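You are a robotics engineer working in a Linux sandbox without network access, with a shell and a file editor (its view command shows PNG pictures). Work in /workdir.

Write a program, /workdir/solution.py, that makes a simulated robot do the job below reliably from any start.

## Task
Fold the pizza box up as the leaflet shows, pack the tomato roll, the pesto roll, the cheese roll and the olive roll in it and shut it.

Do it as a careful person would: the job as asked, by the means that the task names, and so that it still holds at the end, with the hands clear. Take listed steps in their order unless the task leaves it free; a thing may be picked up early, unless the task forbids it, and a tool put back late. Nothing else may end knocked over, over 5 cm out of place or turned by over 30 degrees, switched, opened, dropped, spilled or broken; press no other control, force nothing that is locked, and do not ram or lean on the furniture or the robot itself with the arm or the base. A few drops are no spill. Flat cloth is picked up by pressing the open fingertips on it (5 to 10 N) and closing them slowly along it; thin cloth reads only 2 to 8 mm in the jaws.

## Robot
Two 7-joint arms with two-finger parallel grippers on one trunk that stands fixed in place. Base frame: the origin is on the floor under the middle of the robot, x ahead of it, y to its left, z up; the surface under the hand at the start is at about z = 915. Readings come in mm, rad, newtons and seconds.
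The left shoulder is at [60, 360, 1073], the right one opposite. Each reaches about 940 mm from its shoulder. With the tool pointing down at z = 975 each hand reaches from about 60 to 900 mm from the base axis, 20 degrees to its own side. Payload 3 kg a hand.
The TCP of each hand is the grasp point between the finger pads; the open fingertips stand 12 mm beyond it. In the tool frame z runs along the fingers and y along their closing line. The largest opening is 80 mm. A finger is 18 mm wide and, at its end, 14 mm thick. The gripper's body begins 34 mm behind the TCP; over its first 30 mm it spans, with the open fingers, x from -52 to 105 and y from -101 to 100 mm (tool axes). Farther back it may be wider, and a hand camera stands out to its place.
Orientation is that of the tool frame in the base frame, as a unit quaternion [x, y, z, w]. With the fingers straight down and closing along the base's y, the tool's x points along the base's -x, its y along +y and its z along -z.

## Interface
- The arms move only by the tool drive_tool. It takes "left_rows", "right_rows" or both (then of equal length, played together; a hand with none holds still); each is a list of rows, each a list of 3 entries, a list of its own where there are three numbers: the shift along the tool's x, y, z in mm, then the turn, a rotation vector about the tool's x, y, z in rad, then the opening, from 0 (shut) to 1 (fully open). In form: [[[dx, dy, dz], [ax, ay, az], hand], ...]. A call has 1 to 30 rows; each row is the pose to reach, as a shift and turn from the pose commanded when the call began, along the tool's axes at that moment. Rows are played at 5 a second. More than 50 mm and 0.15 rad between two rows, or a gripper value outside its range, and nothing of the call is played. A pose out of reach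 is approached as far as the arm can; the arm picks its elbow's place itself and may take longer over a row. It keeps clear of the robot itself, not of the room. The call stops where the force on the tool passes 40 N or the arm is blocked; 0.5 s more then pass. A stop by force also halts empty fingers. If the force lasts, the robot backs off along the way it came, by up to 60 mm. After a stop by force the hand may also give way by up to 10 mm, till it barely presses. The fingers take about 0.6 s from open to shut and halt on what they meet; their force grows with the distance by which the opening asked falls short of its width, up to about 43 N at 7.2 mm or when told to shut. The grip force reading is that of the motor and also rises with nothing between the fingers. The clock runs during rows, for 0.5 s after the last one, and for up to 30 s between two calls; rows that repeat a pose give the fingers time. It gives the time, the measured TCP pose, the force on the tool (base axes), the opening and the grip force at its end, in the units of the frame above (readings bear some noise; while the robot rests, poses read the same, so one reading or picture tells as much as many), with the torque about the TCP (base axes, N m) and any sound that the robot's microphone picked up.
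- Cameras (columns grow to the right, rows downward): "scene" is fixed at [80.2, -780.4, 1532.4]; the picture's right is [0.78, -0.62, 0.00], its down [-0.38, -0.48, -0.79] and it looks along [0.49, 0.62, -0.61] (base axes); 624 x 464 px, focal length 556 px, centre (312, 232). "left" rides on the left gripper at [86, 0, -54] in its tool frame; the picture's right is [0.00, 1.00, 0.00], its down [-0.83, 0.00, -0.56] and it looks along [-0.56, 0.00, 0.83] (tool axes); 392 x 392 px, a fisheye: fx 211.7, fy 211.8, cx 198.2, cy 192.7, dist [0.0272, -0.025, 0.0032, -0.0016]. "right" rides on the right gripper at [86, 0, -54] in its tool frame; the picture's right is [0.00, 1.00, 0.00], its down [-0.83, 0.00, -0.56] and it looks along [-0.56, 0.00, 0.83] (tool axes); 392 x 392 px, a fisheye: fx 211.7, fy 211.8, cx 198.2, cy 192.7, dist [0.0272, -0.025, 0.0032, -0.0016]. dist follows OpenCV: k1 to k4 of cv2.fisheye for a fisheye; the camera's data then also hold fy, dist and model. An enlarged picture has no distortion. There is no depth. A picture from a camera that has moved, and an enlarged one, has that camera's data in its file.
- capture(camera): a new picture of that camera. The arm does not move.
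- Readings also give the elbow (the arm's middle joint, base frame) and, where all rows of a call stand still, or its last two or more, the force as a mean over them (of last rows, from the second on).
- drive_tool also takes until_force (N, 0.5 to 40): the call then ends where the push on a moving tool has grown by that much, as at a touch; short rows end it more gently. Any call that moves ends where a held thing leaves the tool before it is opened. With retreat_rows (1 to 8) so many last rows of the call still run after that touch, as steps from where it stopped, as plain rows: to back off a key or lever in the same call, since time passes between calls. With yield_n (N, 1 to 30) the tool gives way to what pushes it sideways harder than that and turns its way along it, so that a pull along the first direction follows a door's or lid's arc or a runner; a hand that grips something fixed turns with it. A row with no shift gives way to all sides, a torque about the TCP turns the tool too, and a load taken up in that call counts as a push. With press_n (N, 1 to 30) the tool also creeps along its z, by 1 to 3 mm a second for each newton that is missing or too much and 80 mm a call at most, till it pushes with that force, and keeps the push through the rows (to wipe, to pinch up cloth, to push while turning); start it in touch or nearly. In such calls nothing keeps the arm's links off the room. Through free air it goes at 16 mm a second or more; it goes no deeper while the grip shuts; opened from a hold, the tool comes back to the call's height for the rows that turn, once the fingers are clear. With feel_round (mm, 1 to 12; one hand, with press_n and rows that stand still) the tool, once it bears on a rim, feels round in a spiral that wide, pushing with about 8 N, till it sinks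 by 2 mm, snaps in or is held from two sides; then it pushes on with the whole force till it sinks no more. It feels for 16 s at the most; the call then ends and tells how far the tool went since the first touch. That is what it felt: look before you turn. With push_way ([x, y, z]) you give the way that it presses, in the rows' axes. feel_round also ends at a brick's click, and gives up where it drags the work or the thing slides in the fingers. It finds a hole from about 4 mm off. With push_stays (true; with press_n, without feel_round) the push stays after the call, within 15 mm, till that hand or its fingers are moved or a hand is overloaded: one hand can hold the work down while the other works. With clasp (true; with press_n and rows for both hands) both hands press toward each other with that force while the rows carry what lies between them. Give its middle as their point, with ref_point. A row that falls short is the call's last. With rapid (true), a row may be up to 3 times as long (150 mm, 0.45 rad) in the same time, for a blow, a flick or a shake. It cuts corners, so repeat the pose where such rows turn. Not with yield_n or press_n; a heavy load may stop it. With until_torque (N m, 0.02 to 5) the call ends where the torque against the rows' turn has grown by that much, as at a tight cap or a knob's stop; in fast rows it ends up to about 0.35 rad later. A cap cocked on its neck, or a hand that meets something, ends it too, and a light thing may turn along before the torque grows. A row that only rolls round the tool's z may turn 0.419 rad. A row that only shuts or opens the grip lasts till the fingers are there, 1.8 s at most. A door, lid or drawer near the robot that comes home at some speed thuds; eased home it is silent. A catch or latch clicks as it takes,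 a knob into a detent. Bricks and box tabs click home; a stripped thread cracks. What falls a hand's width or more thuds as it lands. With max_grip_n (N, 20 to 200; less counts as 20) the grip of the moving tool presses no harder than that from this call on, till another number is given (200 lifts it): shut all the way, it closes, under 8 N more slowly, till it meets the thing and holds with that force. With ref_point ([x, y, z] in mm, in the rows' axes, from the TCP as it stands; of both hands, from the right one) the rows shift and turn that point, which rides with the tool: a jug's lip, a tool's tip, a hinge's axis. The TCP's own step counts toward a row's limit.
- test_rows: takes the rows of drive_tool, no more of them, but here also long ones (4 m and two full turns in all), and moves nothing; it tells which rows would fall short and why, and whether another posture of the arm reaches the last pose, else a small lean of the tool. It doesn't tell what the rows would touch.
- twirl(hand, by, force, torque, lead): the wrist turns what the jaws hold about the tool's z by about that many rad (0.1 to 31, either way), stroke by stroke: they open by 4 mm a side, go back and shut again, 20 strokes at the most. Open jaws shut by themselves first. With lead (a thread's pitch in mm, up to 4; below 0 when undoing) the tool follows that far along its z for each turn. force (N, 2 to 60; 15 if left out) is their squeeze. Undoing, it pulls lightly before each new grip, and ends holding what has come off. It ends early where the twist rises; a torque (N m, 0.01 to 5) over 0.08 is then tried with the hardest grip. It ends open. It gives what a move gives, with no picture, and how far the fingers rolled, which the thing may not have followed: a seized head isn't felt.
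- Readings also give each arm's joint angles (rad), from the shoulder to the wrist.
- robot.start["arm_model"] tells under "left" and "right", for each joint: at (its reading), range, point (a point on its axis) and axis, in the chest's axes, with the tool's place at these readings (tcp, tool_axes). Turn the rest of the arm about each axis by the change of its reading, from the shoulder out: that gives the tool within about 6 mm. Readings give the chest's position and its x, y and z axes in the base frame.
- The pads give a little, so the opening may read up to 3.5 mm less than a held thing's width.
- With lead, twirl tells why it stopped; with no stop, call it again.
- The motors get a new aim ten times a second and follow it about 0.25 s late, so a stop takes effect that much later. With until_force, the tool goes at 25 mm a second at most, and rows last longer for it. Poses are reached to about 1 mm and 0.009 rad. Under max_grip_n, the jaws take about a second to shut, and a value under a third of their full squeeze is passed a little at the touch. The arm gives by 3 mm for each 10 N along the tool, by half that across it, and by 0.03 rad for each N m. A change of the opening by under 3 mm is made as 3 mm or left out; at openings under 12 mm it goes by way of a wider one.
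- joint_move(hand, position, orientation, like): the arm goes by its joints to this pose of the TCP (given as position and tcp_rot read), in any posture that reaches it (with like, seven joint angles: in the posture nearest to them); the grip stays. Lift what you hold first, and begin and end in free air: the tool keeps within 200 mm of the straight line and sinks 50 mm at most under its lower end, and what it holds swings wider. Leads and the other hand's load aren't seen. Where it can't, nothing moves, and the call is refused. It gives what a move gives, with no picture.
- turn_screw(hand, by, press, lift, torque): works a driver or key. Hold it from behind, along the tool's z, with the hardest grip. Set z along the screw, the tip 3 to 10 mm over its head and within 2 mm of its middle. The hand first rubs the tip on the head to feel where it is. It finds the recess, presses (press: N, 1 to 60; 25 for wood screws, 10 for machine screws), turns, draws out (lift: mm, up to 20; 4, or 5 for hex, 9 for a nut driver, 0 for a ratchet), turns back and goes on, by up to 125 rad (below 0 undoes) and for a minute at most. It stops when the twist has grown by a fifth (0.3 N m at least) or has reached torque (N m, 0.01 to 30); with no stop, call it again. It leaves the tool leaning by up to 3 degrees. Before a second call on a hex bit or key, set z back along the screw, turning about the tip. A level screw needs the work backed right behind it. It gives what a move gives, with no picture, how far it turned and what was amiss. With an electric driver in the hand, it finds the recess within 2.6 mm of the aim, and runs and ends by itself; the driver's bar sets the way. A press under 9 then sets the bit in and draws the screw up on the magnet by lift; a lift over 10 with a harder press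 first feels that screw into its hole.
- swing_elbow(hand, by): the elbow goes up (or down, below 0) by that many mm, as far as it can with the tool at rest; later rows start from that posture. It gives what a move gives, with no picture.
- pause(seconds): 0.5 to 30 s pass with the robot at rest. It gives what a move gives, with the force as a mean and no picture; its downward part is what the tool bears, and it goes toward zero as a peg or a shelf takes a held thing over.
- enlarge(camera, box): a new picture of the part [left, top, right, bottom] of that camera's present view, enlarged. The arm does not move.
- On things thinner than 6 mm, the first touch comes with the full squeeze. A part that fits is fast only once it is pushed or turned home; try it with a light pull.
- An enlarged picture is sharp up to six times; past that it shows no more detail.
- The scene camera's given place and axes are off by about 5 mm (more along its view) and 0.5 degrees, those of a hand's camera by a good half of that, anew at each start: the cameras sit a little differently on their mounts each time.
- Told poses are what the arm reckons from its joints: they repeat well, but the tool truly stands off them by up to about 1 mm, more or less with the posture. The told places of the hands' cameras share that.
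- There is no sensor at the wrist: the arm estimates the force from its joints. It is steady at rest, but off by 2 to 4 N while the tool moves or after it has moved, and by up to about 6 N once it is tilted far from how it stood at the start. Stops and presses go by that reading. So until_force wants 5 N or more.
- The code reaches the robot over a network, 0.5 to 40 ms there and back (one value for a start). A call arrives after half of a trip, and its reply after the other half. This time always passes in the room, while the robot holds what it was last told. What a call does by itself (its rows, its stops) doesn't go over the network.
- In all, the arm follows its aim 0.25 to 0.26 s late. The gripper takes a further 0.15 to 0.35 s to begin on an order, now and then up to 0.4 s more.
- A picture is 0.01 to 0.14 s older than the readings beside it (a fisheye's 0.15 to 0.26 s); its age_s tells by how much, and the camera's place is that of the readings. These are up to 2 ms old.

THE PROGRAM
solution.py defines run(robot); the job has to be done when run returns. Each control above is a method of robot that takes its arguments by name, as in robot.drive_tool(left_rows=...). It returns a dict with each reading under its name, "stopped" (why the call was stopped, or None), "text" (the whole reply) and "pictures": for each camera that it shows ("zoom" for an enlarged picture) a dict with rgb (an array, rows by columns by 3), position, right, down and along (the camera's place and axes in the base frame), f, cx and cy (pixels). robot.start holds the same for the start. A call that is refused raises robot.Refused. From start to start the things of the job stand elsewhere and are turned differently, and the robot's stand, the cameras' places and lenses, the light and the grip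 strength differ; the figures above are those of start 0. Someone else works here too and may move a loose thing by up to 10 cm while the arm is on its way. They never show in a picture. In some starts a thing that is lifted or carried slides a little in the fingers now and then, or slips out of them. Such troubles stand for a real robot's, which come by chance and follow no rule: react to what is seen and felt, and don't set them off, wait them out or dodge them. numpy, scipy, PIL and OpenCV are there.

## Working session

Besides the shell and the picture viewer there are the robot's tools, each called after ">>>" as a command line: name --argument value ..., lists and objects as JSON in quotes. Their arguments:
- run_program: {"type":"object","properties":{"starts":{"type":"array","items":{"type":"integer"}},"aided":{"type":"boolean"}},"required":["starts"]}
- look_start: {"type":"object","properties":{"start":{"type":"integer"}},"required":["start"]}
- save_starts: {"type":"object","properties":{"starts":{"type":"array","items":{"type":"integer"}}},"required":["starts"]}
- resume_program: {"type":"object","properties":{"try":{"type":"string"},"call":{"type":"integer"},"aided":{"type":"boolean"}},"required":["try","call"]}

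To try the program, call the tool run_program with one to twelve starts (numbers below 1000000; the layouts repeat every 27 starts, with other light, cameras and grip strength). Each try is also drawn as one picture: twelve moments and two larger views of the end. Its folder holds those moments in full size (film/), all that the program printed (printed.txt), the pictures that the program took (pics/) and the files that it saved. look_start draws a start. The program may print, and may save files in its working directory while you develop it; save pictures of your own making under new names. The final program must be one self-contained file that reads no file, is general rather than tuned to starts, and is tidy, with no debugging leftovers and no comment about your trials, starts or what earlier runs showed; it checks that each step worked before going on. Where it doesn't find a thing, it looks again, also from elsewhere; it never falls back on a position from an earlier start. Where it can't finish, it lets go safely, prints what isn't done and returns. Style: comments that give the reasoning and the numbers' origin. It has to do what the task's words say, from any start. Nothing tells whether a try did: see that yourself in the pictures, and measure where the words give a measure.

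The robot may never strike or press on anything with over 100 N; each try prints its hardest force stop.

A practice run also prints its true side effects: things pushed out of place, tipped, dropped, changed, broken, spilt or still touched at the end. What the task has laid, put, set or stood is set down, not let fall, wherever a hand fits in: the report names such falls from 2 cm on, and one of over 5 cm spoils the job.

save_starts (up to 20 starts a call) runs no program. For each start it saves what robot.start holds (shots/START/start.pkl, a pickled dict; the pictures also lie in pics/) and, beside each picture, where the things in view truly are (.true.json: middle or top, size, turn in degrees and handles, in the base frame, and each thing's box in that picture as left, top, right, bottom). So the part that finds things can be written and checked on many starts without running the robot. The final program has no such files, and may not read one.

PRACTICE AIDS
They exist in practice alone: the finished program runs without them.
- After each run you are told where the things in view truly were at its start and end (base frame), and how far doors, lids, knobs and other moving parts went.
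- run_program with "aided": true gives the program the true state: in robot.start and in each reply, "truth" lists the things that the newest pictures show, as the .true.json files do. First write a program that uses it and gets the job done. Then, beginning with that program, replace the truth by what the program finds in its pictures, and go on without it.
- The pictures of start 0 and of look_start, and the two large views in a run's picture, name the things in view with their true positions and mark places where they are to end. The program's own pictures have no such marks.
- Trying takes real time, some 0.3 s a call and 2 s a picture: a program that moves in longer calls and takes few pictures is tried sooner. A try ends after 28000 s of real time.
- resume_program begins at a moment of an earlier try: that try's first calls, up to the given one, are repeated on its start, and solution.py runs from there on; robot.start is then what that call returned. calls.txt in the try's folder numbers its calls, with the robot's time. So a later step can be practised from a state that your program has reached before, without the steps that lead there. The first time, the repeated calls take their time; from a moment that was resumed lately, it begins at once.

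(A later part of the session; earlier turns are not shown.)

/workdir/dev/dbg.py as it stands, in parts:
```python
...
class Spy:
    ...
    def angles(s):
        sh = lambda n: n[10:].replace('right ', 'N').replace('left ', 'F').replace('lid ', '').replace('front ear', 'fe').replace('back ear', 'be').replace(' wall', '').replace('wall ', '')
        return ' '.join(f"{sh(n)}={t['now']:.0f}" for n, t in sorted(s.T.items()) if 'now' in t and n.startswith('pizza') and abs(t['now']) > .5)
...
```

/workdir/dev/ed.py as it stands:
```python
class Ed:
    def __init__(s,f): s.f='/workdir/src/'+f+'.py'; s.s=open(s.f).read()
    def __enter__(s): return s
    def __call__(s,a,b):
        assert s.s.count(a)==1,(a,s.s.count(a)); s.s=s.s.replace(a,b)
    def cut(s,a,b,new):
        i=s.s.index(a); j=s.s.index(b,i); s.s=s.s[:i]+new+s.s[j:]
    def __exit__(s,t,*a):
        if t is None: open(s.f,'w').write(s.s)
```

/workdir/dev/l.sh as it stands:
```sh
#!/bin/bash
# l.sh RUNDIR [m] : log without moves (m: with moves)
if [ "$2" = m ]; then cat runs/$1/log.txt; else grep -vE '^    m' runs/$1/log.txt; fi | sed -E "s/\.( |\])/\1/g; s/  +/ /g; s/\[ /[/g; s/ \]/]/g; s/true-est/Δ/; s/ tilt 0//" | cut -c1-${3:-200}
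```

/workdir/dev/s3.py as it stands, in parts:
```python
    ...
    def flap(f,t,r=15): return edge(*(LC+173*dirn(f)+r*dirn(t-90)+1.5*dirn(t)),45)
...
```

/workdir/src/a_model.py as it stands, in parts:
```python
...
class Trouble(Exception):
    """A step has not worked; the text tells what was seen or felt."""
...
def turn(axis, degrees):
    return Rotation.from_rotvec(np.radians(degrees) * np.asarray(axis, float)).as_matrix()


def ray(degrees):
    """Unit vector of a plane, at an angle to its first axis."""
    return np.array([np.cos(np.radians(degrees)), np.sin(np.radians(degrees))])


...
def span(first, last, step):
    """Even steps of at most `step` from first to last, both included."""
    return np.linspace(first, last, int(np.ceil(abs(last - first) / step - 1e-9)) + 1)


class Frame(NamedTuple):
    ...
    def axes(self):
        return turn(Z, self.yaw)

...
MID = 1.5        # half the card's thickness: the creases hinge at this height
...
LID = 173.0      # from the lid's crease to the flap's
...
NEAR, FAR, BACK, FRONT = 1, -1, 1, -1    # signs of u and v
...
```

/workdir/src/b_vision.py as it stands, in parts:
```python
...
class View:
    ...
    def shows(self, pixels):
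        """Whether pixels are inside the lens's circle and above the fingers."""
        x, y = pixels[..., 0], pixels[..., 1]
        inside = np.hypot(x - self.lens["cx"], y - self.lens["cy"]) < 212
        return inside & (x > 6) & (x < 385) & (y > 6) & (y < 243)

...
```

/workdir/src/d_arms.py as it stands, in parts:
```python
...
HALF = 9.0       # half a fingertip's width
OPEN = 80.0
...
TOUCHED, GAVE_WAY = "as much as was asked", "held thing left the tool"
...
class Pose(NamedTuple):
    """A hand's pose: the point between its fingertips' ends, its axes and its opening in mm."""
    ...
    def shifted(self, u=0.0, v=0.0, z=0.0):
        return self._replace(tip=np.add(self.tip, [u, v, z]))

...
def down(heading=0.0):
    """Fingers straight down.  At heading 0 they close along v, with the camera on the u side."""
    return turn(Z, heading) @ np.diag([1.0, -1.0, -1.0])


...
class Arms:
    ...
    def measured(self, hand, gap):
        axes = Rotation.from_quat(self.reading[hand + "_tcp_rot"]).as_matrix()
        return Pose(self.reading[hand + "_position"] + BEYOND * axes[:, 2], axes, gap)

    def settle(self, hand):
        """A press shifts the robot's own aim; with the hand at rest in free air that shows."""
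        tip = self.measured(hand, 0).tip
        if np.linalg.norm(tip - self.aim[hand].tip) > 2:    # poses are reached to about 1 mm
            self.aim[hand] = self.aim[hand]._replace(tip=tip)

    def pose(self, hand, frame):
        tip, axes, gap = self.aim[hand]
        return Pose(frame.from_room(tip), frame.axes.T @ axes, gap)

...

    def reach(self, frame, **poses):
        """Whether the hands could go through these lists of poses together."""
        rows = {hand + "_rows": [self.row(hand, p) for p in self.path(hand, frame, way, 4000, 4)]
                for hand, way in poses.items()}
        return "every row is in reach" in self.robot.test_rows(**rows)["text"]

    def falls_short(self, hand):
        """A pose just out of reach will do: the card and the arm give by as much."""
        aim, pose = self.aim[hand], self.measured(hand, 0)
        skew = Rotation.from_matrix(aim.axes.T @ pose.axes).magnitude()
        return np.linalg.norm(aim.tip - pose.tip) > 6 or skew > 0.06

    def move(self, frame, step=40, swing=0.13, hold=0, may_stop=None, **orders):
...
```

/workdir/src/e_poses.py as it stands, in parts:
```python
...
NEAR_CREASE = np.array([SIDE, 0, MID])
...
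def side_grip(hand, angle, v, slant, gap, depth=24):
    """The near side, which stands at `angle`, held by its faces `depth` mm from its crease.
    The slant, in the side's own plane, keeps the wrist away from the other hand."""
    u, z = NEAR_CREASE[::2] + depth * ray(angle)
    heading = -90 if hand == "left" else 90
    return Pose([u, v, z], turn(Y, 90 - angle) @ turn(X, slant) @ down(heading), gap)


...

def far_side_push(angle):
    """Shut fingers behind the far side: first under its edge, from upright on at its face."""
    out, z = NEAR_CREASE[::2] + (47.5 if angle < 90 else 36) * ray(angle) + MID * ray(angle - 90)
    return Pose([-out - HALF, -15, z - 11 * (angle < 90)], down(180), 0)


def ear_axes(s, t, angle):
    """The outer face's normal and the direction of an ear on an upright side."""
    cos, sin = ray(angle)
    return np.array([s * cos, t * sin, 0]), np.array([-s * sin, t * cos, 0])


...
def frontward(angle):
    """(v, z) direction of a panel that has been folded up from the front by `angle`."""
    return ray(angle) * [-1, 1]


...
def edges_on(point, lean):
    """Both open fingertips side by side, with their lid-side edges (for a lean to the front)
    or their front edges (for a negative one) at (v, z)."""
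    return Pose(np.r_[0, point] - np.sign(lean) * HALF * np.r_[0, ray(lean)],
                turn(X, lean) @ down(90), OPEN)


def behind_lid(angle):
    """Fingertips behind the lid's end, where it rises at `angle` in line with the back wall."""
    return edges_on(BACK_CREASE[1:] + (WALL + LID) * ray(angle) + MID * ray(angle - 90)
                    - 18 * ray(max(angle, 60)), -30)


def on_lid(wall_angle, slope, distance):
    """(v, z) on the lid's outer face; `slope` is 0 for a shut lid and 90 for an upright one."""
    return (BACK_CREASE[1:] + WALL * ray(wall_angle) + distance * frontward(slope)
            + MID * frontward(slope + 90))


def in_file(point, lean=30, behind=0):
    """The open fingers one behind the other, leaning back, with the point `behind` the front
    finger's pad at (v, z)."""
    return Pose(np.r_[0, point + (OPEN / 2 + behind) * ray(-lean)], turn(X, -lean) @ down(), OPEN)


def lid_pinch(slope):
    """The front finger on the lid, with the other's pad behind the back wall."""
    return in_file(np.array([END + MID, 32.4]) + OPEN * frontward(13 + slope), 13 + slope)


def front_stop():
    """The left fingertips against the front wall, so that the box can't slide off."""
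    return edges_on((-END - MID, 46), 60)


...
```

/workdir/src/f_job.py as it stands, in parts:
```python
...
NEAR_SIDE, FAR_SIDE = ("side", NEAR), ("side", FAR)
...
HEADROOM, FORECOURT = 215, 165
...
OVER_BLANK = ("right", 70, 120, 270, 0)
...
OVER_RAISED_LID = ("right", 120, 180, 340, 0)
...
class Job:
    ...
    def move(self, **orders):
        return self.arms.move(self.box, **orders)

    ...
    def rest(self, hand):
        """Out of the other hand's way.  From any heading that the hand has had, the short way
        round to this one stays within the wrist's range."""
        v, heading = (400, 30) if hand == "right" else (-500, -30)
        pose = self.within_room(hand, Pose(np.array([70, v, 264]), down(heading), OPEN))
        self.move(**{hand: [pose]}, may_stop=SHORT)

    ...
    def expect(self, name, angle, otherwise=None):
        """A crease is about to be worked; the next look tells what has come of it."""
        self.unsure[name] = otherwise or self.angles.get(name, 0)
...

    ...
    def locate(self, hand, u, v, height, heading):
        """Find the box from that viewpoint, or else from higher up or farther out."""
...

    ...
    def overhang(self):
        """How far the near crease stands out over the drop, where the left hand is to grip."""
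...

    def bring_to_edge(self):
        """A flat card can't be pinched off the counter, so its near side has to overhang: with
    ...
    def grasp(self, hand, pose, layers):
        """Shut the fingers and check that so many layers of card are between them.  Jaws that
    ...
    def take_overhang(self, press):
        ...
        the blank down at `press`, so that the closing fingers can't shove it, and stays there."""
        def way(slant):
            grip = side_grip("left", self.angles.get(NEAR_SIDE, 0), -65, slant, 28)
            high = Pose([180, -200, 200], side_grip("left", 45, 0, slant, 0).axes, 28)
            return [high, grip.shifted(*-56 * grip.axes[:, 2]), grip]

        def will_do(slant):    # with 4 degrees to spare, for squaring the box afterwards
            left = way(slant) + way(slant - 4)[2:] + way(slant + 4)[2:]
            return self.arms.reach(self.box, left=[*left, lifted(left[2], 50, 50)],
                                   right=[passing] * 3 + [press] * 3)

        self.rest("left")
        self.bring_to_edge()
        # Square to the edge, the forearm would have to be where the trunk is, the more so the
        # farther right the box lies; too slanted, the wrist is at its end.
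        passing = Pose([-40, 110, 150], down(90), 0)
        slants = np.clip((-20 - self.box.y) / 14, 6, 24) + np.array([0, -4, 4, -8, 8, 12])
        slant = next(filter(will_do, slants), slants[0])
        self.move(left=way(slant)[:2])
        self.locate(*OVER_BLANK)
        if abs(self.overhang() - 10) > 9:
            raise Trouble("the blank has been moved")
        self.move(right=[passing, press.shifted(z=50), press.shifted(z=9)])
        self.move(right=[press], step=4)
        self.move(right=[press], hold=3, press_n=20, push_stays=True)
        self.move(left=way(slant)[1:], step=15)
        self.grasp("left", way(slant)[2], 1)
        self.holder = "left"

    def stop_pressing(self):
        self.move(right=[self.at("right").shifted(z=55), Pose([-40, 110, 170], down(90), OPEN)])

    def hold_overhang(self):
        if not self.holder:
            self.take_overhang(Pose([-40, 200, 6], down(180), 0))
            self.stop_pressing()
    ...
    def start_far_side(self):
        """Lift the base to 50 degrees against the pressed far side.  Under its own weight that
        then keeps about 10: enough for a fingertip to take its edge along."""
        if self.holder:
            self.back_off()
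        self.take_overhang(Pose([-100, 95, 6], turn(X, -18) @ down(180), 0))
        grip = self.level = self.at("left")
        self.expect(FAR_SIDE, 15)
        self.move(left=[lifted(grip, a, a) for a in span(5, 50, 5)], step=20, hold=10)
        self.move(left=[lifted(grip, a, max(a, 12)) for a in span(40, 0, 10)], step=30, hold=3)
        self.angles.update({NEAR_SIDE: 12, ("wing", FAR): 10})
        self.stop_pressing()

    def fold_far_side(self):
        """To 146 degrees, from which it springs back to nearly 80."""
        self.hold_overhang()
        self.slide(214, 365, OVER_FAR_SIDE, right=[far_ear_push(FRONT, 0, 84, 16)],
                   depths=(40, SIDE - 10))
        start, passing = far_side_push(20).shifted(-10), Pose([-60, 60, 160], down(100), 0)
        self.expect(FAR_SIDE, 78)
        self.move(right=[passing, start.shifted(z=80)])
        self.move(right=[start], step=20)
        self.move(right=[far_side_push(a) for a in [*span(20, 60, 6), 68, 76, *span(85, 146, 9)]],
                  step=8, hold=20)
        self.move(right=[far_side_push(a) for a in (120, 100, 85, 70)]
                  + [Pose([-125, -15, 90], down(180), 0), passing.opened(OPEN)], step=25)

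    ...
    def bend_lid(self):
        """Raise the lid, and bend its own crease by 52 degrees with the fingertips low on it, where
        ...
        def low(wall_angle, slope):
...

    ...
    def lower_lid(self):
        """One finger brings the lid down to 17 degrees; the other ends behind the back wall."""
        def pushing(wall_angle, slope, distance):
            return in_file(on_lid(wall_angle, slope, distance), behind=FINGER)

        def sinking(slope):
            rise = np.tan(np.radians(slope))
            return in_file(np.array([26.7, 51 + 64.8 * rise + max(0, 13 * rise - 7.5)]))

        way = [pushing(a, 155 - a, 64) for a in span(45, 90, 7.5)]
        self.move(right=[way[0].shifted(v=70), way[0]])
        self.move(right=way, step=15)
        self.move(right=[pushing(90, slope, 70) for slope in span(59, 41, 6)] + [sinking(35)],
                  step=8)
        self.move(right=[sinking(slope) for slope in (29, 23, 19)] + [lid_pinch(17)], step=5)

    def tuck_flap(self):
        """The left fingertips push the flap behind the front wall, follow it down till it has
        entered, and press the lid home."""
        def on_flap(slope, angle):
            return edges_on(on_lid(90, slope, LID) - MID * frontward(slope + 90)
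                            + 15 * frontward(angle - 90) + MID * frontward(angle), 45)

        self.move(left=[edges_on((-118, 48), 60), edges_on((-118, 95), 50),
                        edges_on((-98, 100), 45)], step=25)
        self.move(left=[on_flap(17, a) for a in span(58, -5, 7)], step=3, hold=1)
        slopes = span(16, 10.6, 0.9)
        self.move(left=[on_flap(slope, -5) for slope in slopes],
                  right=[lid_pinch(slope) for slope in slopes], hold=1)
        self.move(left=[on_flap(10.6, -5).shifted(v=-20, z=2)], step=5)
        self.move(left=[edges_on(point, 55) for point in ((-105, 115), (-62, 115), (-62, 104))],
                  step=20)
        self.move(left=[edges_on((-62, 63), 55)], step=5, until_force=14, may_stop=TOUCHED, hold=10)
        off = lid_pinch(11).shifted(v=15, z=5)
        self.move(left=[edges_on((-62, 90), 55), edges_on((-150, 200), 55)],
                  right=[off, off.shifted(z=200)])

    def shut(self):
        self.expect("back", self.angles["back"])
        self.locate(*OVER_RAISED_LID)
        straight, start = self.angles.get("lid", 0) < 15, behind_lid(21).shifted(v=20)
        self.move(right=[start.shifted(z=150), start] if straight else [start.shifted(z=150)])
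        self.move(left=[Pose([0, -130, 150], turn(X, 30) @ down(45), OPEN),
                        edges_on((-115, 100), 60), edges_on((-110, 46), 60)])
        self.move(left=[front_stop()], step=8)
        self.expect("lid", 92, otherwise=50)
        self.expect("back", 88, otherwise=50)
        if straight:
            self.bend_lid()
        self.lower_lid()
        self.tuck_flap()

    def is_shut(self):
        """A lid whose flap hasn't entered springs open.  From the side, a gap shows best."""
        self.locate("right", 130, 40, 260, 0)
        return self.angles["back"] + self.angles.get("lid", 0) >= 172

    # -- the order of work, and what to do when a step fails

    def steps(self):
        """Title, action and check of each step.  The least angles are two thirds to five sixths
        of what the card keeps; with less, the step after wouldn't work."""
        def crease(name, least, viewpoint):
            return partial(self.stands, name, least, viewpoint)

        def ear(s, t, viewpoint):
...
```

```bash
cd /workdir && bash dev/l.sh 064_start1 m 230 | awk '/== start the far side/,/== fold in the far front/' | tail -n +10 | sed -E 's/ w [0-9.]+ g [0-9.]+//g; s/t[0-9]+ //' | cut -c1-190;  bash dev/l.sh 064_start8 x 230 | awk '/== start the far side/,/== fold in the far front/'
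```

```text
 m54 take_overhang:1044 R [-100.6 94.6 4.4] e [-0.6 -0.4 -1.6] F [2.5 4.7 18.9] 
 m55 take_overhang:1045 L [110.8 -65 1.7] e [0.3 0 0.2] F [-0.1 1.2 0.2] 
 m56 grasp:999 L [111.1 -65.1 1.9] e [0.6 -0.1 0.4] F [-0.5 1.5 0.2] 
 m57 start_far_side:1116 L [40.5 -66.7 154.2] e [0.3 -1.7 1.8] F [1.2 -3 -1.6] 
 m58 start_far_side:1117 L [110.7 -65.5 7] e [0.7 -0.5 0.5] F [0.7 -0.5 1.3] 
 m59 stop_pressing:1050 R [-40.3 105.9 157.7] e [-0.3 -4.1 -12.3] F [-1.1 -0.4 0.6] 
 m60 look:863 R [-74.8 62.8 146.7] e [-0.3 -4.2 -12.3] F [-0.8 0.8 1.6] 
 #61 fit ok [670.5 -239.6 183.2] share 0.98 doubt 0.5 side-:7/10.1 Δ u 2.4 v -1.7 yaw -0.2 | Fwing=11 Fside=10 Nside=11
== fold up the far side call 61 t 106
 at [670.5 -239.6 183.2] depth 84.0
 m62 fold_far_side:1128 R [-150.2 -14.5 85.8] e [0.4 0.5 0.5] F [-0.9 0.4 2.3] 
 m63 fold_far_side:1129 R [-150.1 -14.5 5.2] e [0.5 0.5 -0.1] F [-0.5 -0.1 2.4] 
 m65 fold_far_side:1130 R [-66.1 -15.1 22.8] e [0.4 -0.1 -0.1] F [-2.1 0 2.3] 
 m66 fold_far_side:1132 R [-59.4 59.6 160.3] e [0.6 -0.4 0.3] F [-2.3 0.3 0.1] 
 m67 look:863 R [-73.9 67.1 158.4] e [0.5 0.1 -0.6] F [-0.6 -0.9 2] 
 #68 fit ok [670.2 -238.8 183.2] share 0.94 doubt 0.5 side-:13/15.2 Δ u 2.1 v -0.9 yaw -0.2 | Fwing=11 Fside=15 Nside=11
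!! fold up the far side: the look shows it undone
 at [670.2 -238.8 183.2] depth 84.0
 m69 fold_far_side:1128 R [-150 -15.2 85.1] e [0.7 -0.2 -0.2] F [-0.7 1.6 1.1] 
 m70 fold_far_side:1129 R [-150.1 -15.3 4.6] e [0.5 -0.3 -0.7] F [-1.6 0.9 2.1] 
 m72 fold_far_side:1130 R [-66.5 -15.4 25.8] e [-0 -0.4 2.9] F [-4 0.5 7.6] 
 m73 fold_far_side:1132 R [-59 60.3 159.4] e [1 0.3 -0.6] F [-1.9 -1.1 1.1] 
 m74 look:863 R [-73.9 67 158.6] e [0.5 -0 -0.4] F [1.1 -0.2 1.3] 
 #75 fit ok [670.5 -239.4 183.2] share 0.97 doubt 0.5 side-:82/77.6 Δ u 2.4 v -1.6 yaw -0.2 | Fbe=-1 Ffe=-1 Fside=78 Nside=11
== fold in the far front ear call 75 t 151
== start the far side call 57 t 90
 #60 fit ok [668.1 -334.5 181] share 0.97 doubt 0.5 Δ u 1.1 v 0.4 yaw -0.0 | 
 #64 fit ok [668.6 -334.1 181] share 0.95 doubt 0.4 Δ u 1.6 v 0.9 yaw -0.0 | 
 #74 fit ok [672.2 -334.2 181.4] share 1.00 doubt 0.6 side-:8/11.1 Δ u 2.2 v 0.8 yaw 0.6 tilt 1 | Fwing=14 Fside=11 Nside=10
== fold up the far side call 74 t 129
 #77 fit ok [662.5 -335 180.1] share 0.98 doubt 0.5 Δ u 2.5 v 1.0 yaw -0.1 tilt 1 | Fwing=14 Fside=11 Nside=10
 at [662.5 -335 180.1] depth 76.0
 #84 fit ok [662.8 -336.1 179.9] share 0.98 doubt 0.5 side-:82/77.3 Δ u 2.8 v 0.9 yaw 0.1 tilt 1 | Fbe=-1 Ffe=-1 Fside=77 Nside=10
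== fold in the far front ear call 84 t 154
```

```bash
cd /workdir && cat > /tmp/e2.py <<'EOF'
exec(open('/workdir/dev/ed.py').read())
with Ed('d_arms') as e:
    e.cut('    def reach(self, frame','    def falls_short','''    def raise_elbow(self, hand):
        """Behind a level hand the arm tends to swing its elbow back, where the trunk then blocks
        it.  Once it is on top, it stays there."""
        self.reading = self.robot.swing_elbow(hand=hand, by=400)

''')
    e.cut('    def settle(self, hand):','    def pose(self, hand','''    def lag(self, hand):
        return self.measured(hand, 0).tip - self.aim[hand].tip

    def settle(self, hand):
        """A press shifts the robot's own aim; with the hand at rest in free air that shows."""
        if np.linalg.norm(self.lag(hand)) > 2:    # poses are reached to about 1 mm
            self.aim[hand] = self.aim[hand].shifted(*self.lag(hand))

''')
    e('''        aim, pose = self.aim[hand], self.measured(hand, 0)
        skew = Rotation.from_matrix(aim.axes.T @ pose.axes).magnitude()
        return np.linalg.norm(aim.tip - pose.tip) > 6 or skew > 0.06
''','''        skew = Rotation.from_matrix(self.aim[hand].axes.T @ self.measured(hand, 0).axes)
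        return np.linalg.norm(self.lag(hand)) > 6 or skew.magnitude() > 0.06
''')
with Ed('e_poses') as e:
    e.cut('def far_side_push(angle):','def ear_axes','''def far_side_push(angle):
    """Shut fingers behind the far side, from upright on at its face.  Before that they lift its
    edge by friction, for which they bear on it by 3 mm while it is low."""
    out, z = NEAR_CREASE[::2] + (47.5 if angle < 90 else 36) * ray(angle) + MID * ray(angle - 90)
    bearing = np.interp(angle, [26, 60], [3, 0])
    return Pose([bearing - out - HALF, -15, z - 11 * (angle < 90)], down(180), 0)


''')
with Ed('f_job') as e:
    e.cut('''        def way(slant):
            grip = side_grip("left", self.angles''','''    def stop_pressing''','''        self.rest("left")
        self.bring_to_edge()
        # The farther right the box lies, the more the hand has to slant to keep off the other arm.
        slant = np.clip((-20 - self.box.y) / 14, 6, 24)

        def grip(back=0):
            pose = side_grip("left", self.angles.get(NEAR_SIDE, 0), -65, slant, 28)
            return pose.shifted(*-back * pose.axes[:, 2])

        for pose in Pose([180, -200, 200], side_grip("left", 45, 0, slant, 0).axes, 28), grip(56):
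            self.move(left=[pose])
            self.arms.raise_elbow("left")
        self.locate(*OVER_BLANK)
        if abs(self.overhang() - 10) > 9:
            raise Trouble("the blank has been moved")
        self.move(right=[Pose([-40, 110, 150], down(90), 0), press.shifted(z=50),
                         press.shifted(z=9)])
        self.move(right=[press], step=4)
        self.move(right=[press], hold=3, press_n=20, push_stays=True)
        self.move(left=[grip(56), grip()], step=15)
        self.grasp("left", grip(), 1)
        self.holder = "left"

''')
    e('''        self.angles.update({NEAR_SIDE: 12, ("wing", FAR): 10})
        self.stop_pressing()
''','''        self.angles.update({NEAR_SIDE: 12, ("wing", FAR): 10})
        self.stop_pressing()
        self.arms.raise_elbow("left")
''')
    e('start, passing = far_side_push(20).shifted(-10), Pose','start, passing = far_side_push(15).shifted(-14), Pose')
    e('[*span(20, 60, 6), 68, 76, *span(85, 146, 9)]','[*span(15, 60, 5), 68, 76, *span(85, 146, 9)]')
    e('return in_file(np.array([26.7, 51 + 64.8 * rise + max(0, 13 * rise - 7.5)]))','return in_file(np.array([30.5, 51 + 61 * rise + max(0, 13 * rise - 7.5)]))')
    e.cut('    def tuck_flap(self):','    # -- the order of work','''    def tuck_flap(self):
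        """The left fingertips push the flap behind the front wall and follow it down till it has
        entered.  They aim 4 mm deeper than that takes, as both arms give.  A flap that lands on the
        wall instead holds the right hand up by 3 mm."""
        def on_flap(slope, angle, deeper):
            return edges_on(on_lid(90, slope, LID) - MID * frontward(slope + 90) + [deeper, 0]
                            + 15 * frontward(angle - 90) + MID * frontward(angle), 45)

        slopes = span(16, 10.6, 0.9)
        self.move(left=[edges_on((-118, 48), 60), edges_on((-118, 95), 50)], step=25)
        for deeper in 4, 7, 10:
            self.move(left=[edges_on((-98, 100), 45)], right=[lid_pinch(17)], step=15, hold=1)
            self.move(left=[on_flap(17, a, deeper) for a in span(58, -5, 7)], step=3, hold=1)
            free = self.arms.lag("right")[2]
            self.move(left=[on_flap(slope, -5, deeper) for slope in slopes],
                      right=[lid_pinch(slope) for slope in slopes], hold=1)
            entered = self.arms.lag("right")[2] - free < 2
            self.move(left=[on_flap(10.6, -5, -20).shifted(z=2)], step=5)
            if entered:
                return
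        raise Trouble("the flap doesn't get behind the front wall")

    def press_lid(self):
        """Down to the walls' height; then the right hand leaves upward, as it would have to if
        the lid came up behind it."""
        self.move(left=[edges_on(point, 55) for point in ((-105, 115), (-62, 115), (-62, 104))],
                  step=20)
        self.move(left=[edges_on((-62, 63), 55)], step=5, until_force=14, may_stop=TOUCHED, hold=10)
        off = lid_pinch(11).shifted(v=15, z=5)
        self.move(left=[edges_on((-62, 90), 55), edges_on((-150, 200), 55)],
                  right=[off, off.shifted(z=HEADROOM - off.tip[2])])

    def shut(self):
        for name in {"back", "lid"} & self.angles.keys():
            self.expect(name, self.angles[name], otherwise=40)
        self.locate(*OVER_RAISED_LID)
        straight, start = self.angles.get("lid", 0) < 15, behind_lid(21).shifted(v=20)
        self.move(right=[start.shifted(z=150), start] if straight else [start.shifted(z=150)])
        self.move(left=[Pose([0, -130, 150], turn(X, 30) @ down(45), OPEN),
                        edges_on((-115, 100), 60), edges_on((-110, 46), 60)])
        self.move(left=[front_stop()], step=8)
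        self.expect("lid", 92, otherwise=40)
        self.expect("back", 88, otherwise=40)
        if straight:
            self.bend_lid()
        self.lower_lid()
        self.tuck_flap()
        self.press_lid()

    def is_shut(self):
        """A lid whose flap hasn't entered springs open, or stands 13 degrees ajar on the flap."""
        self.locate("right", 130, 40, 320, 0)
        return self.angles["back"] + self.angles.get("lid", 0) >= 173

''')
    e('+ [lid_pinch(17)], step=5)\n\n    def tuck','+ [lid_pinch(17)], step=5)\n\n    def tuck')
EOF
python3 /tmp/e2.py && grep -n "def press_lid" -A10 src/f_job.py
```

```text
691:    def press_lid(self):
692-        """Down to the walls' height; then the right hand leaves upward, as it would have to if
693-        the lid came up behind it."""
694-        self.move(left=[edges_on(point, 55) for point in ((-105, 115), (-62, 115), (-62, 104))],
695-                  step=20)
696-        self.move(left=[edges_on((-62, 63), 55)], step=5, until_force=14, may_stop=TOUCHED, hold=10)
697-        off = lid_pinch(11).shifted(v=15, z=5)
698-        self.move(left=[edges_on((-62, 90), 55), edges_on((-150, 200), 55)],
699-                  right=[off, off.shifted(z=HEADROOM - off.tip[2])])
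700-
701-    def shut(self):
```

```bash
cd /workdir; ls src dev; wc -l src/*
```

```text
dev:
cd.py
col.py
dbg.py
dry.py
dry2.py
e1.py
e10.py
e11.py
e12.py
e13.py
e14.py
e15.py
e16.py
e17.py
e18.py
e19.py
e2.py
e20.py
e21.py
e21d.py
e22.py
e23.py
e24.py
e3.py
e4.py
e5.py
e6.py
e7.py
e8.py
e9.py
ed.py
fake.py
grid.py
l.sh
lg.sh
lib0.py
mk.py
rect.py
refit.py
ro.sh
rolls.py
rolls2.py
s2.py
s3.py
sheet.py
show.py
steps.py
t1.py
t2.py
t3.py
tv.py
x1.py
x2.py
x3.py
x4.py
x5.py

src:
a_model.py
b_vision.py
c_things.py
d_arms.py
e_poses.py
f_job.py
  152 src/a_model.py
  234 src/b_vision.py
   60 src/c_things.py
  141 src/d_arms.py
  197 src/e_poses.py
  820 src/f_job.py
 1604 total
```

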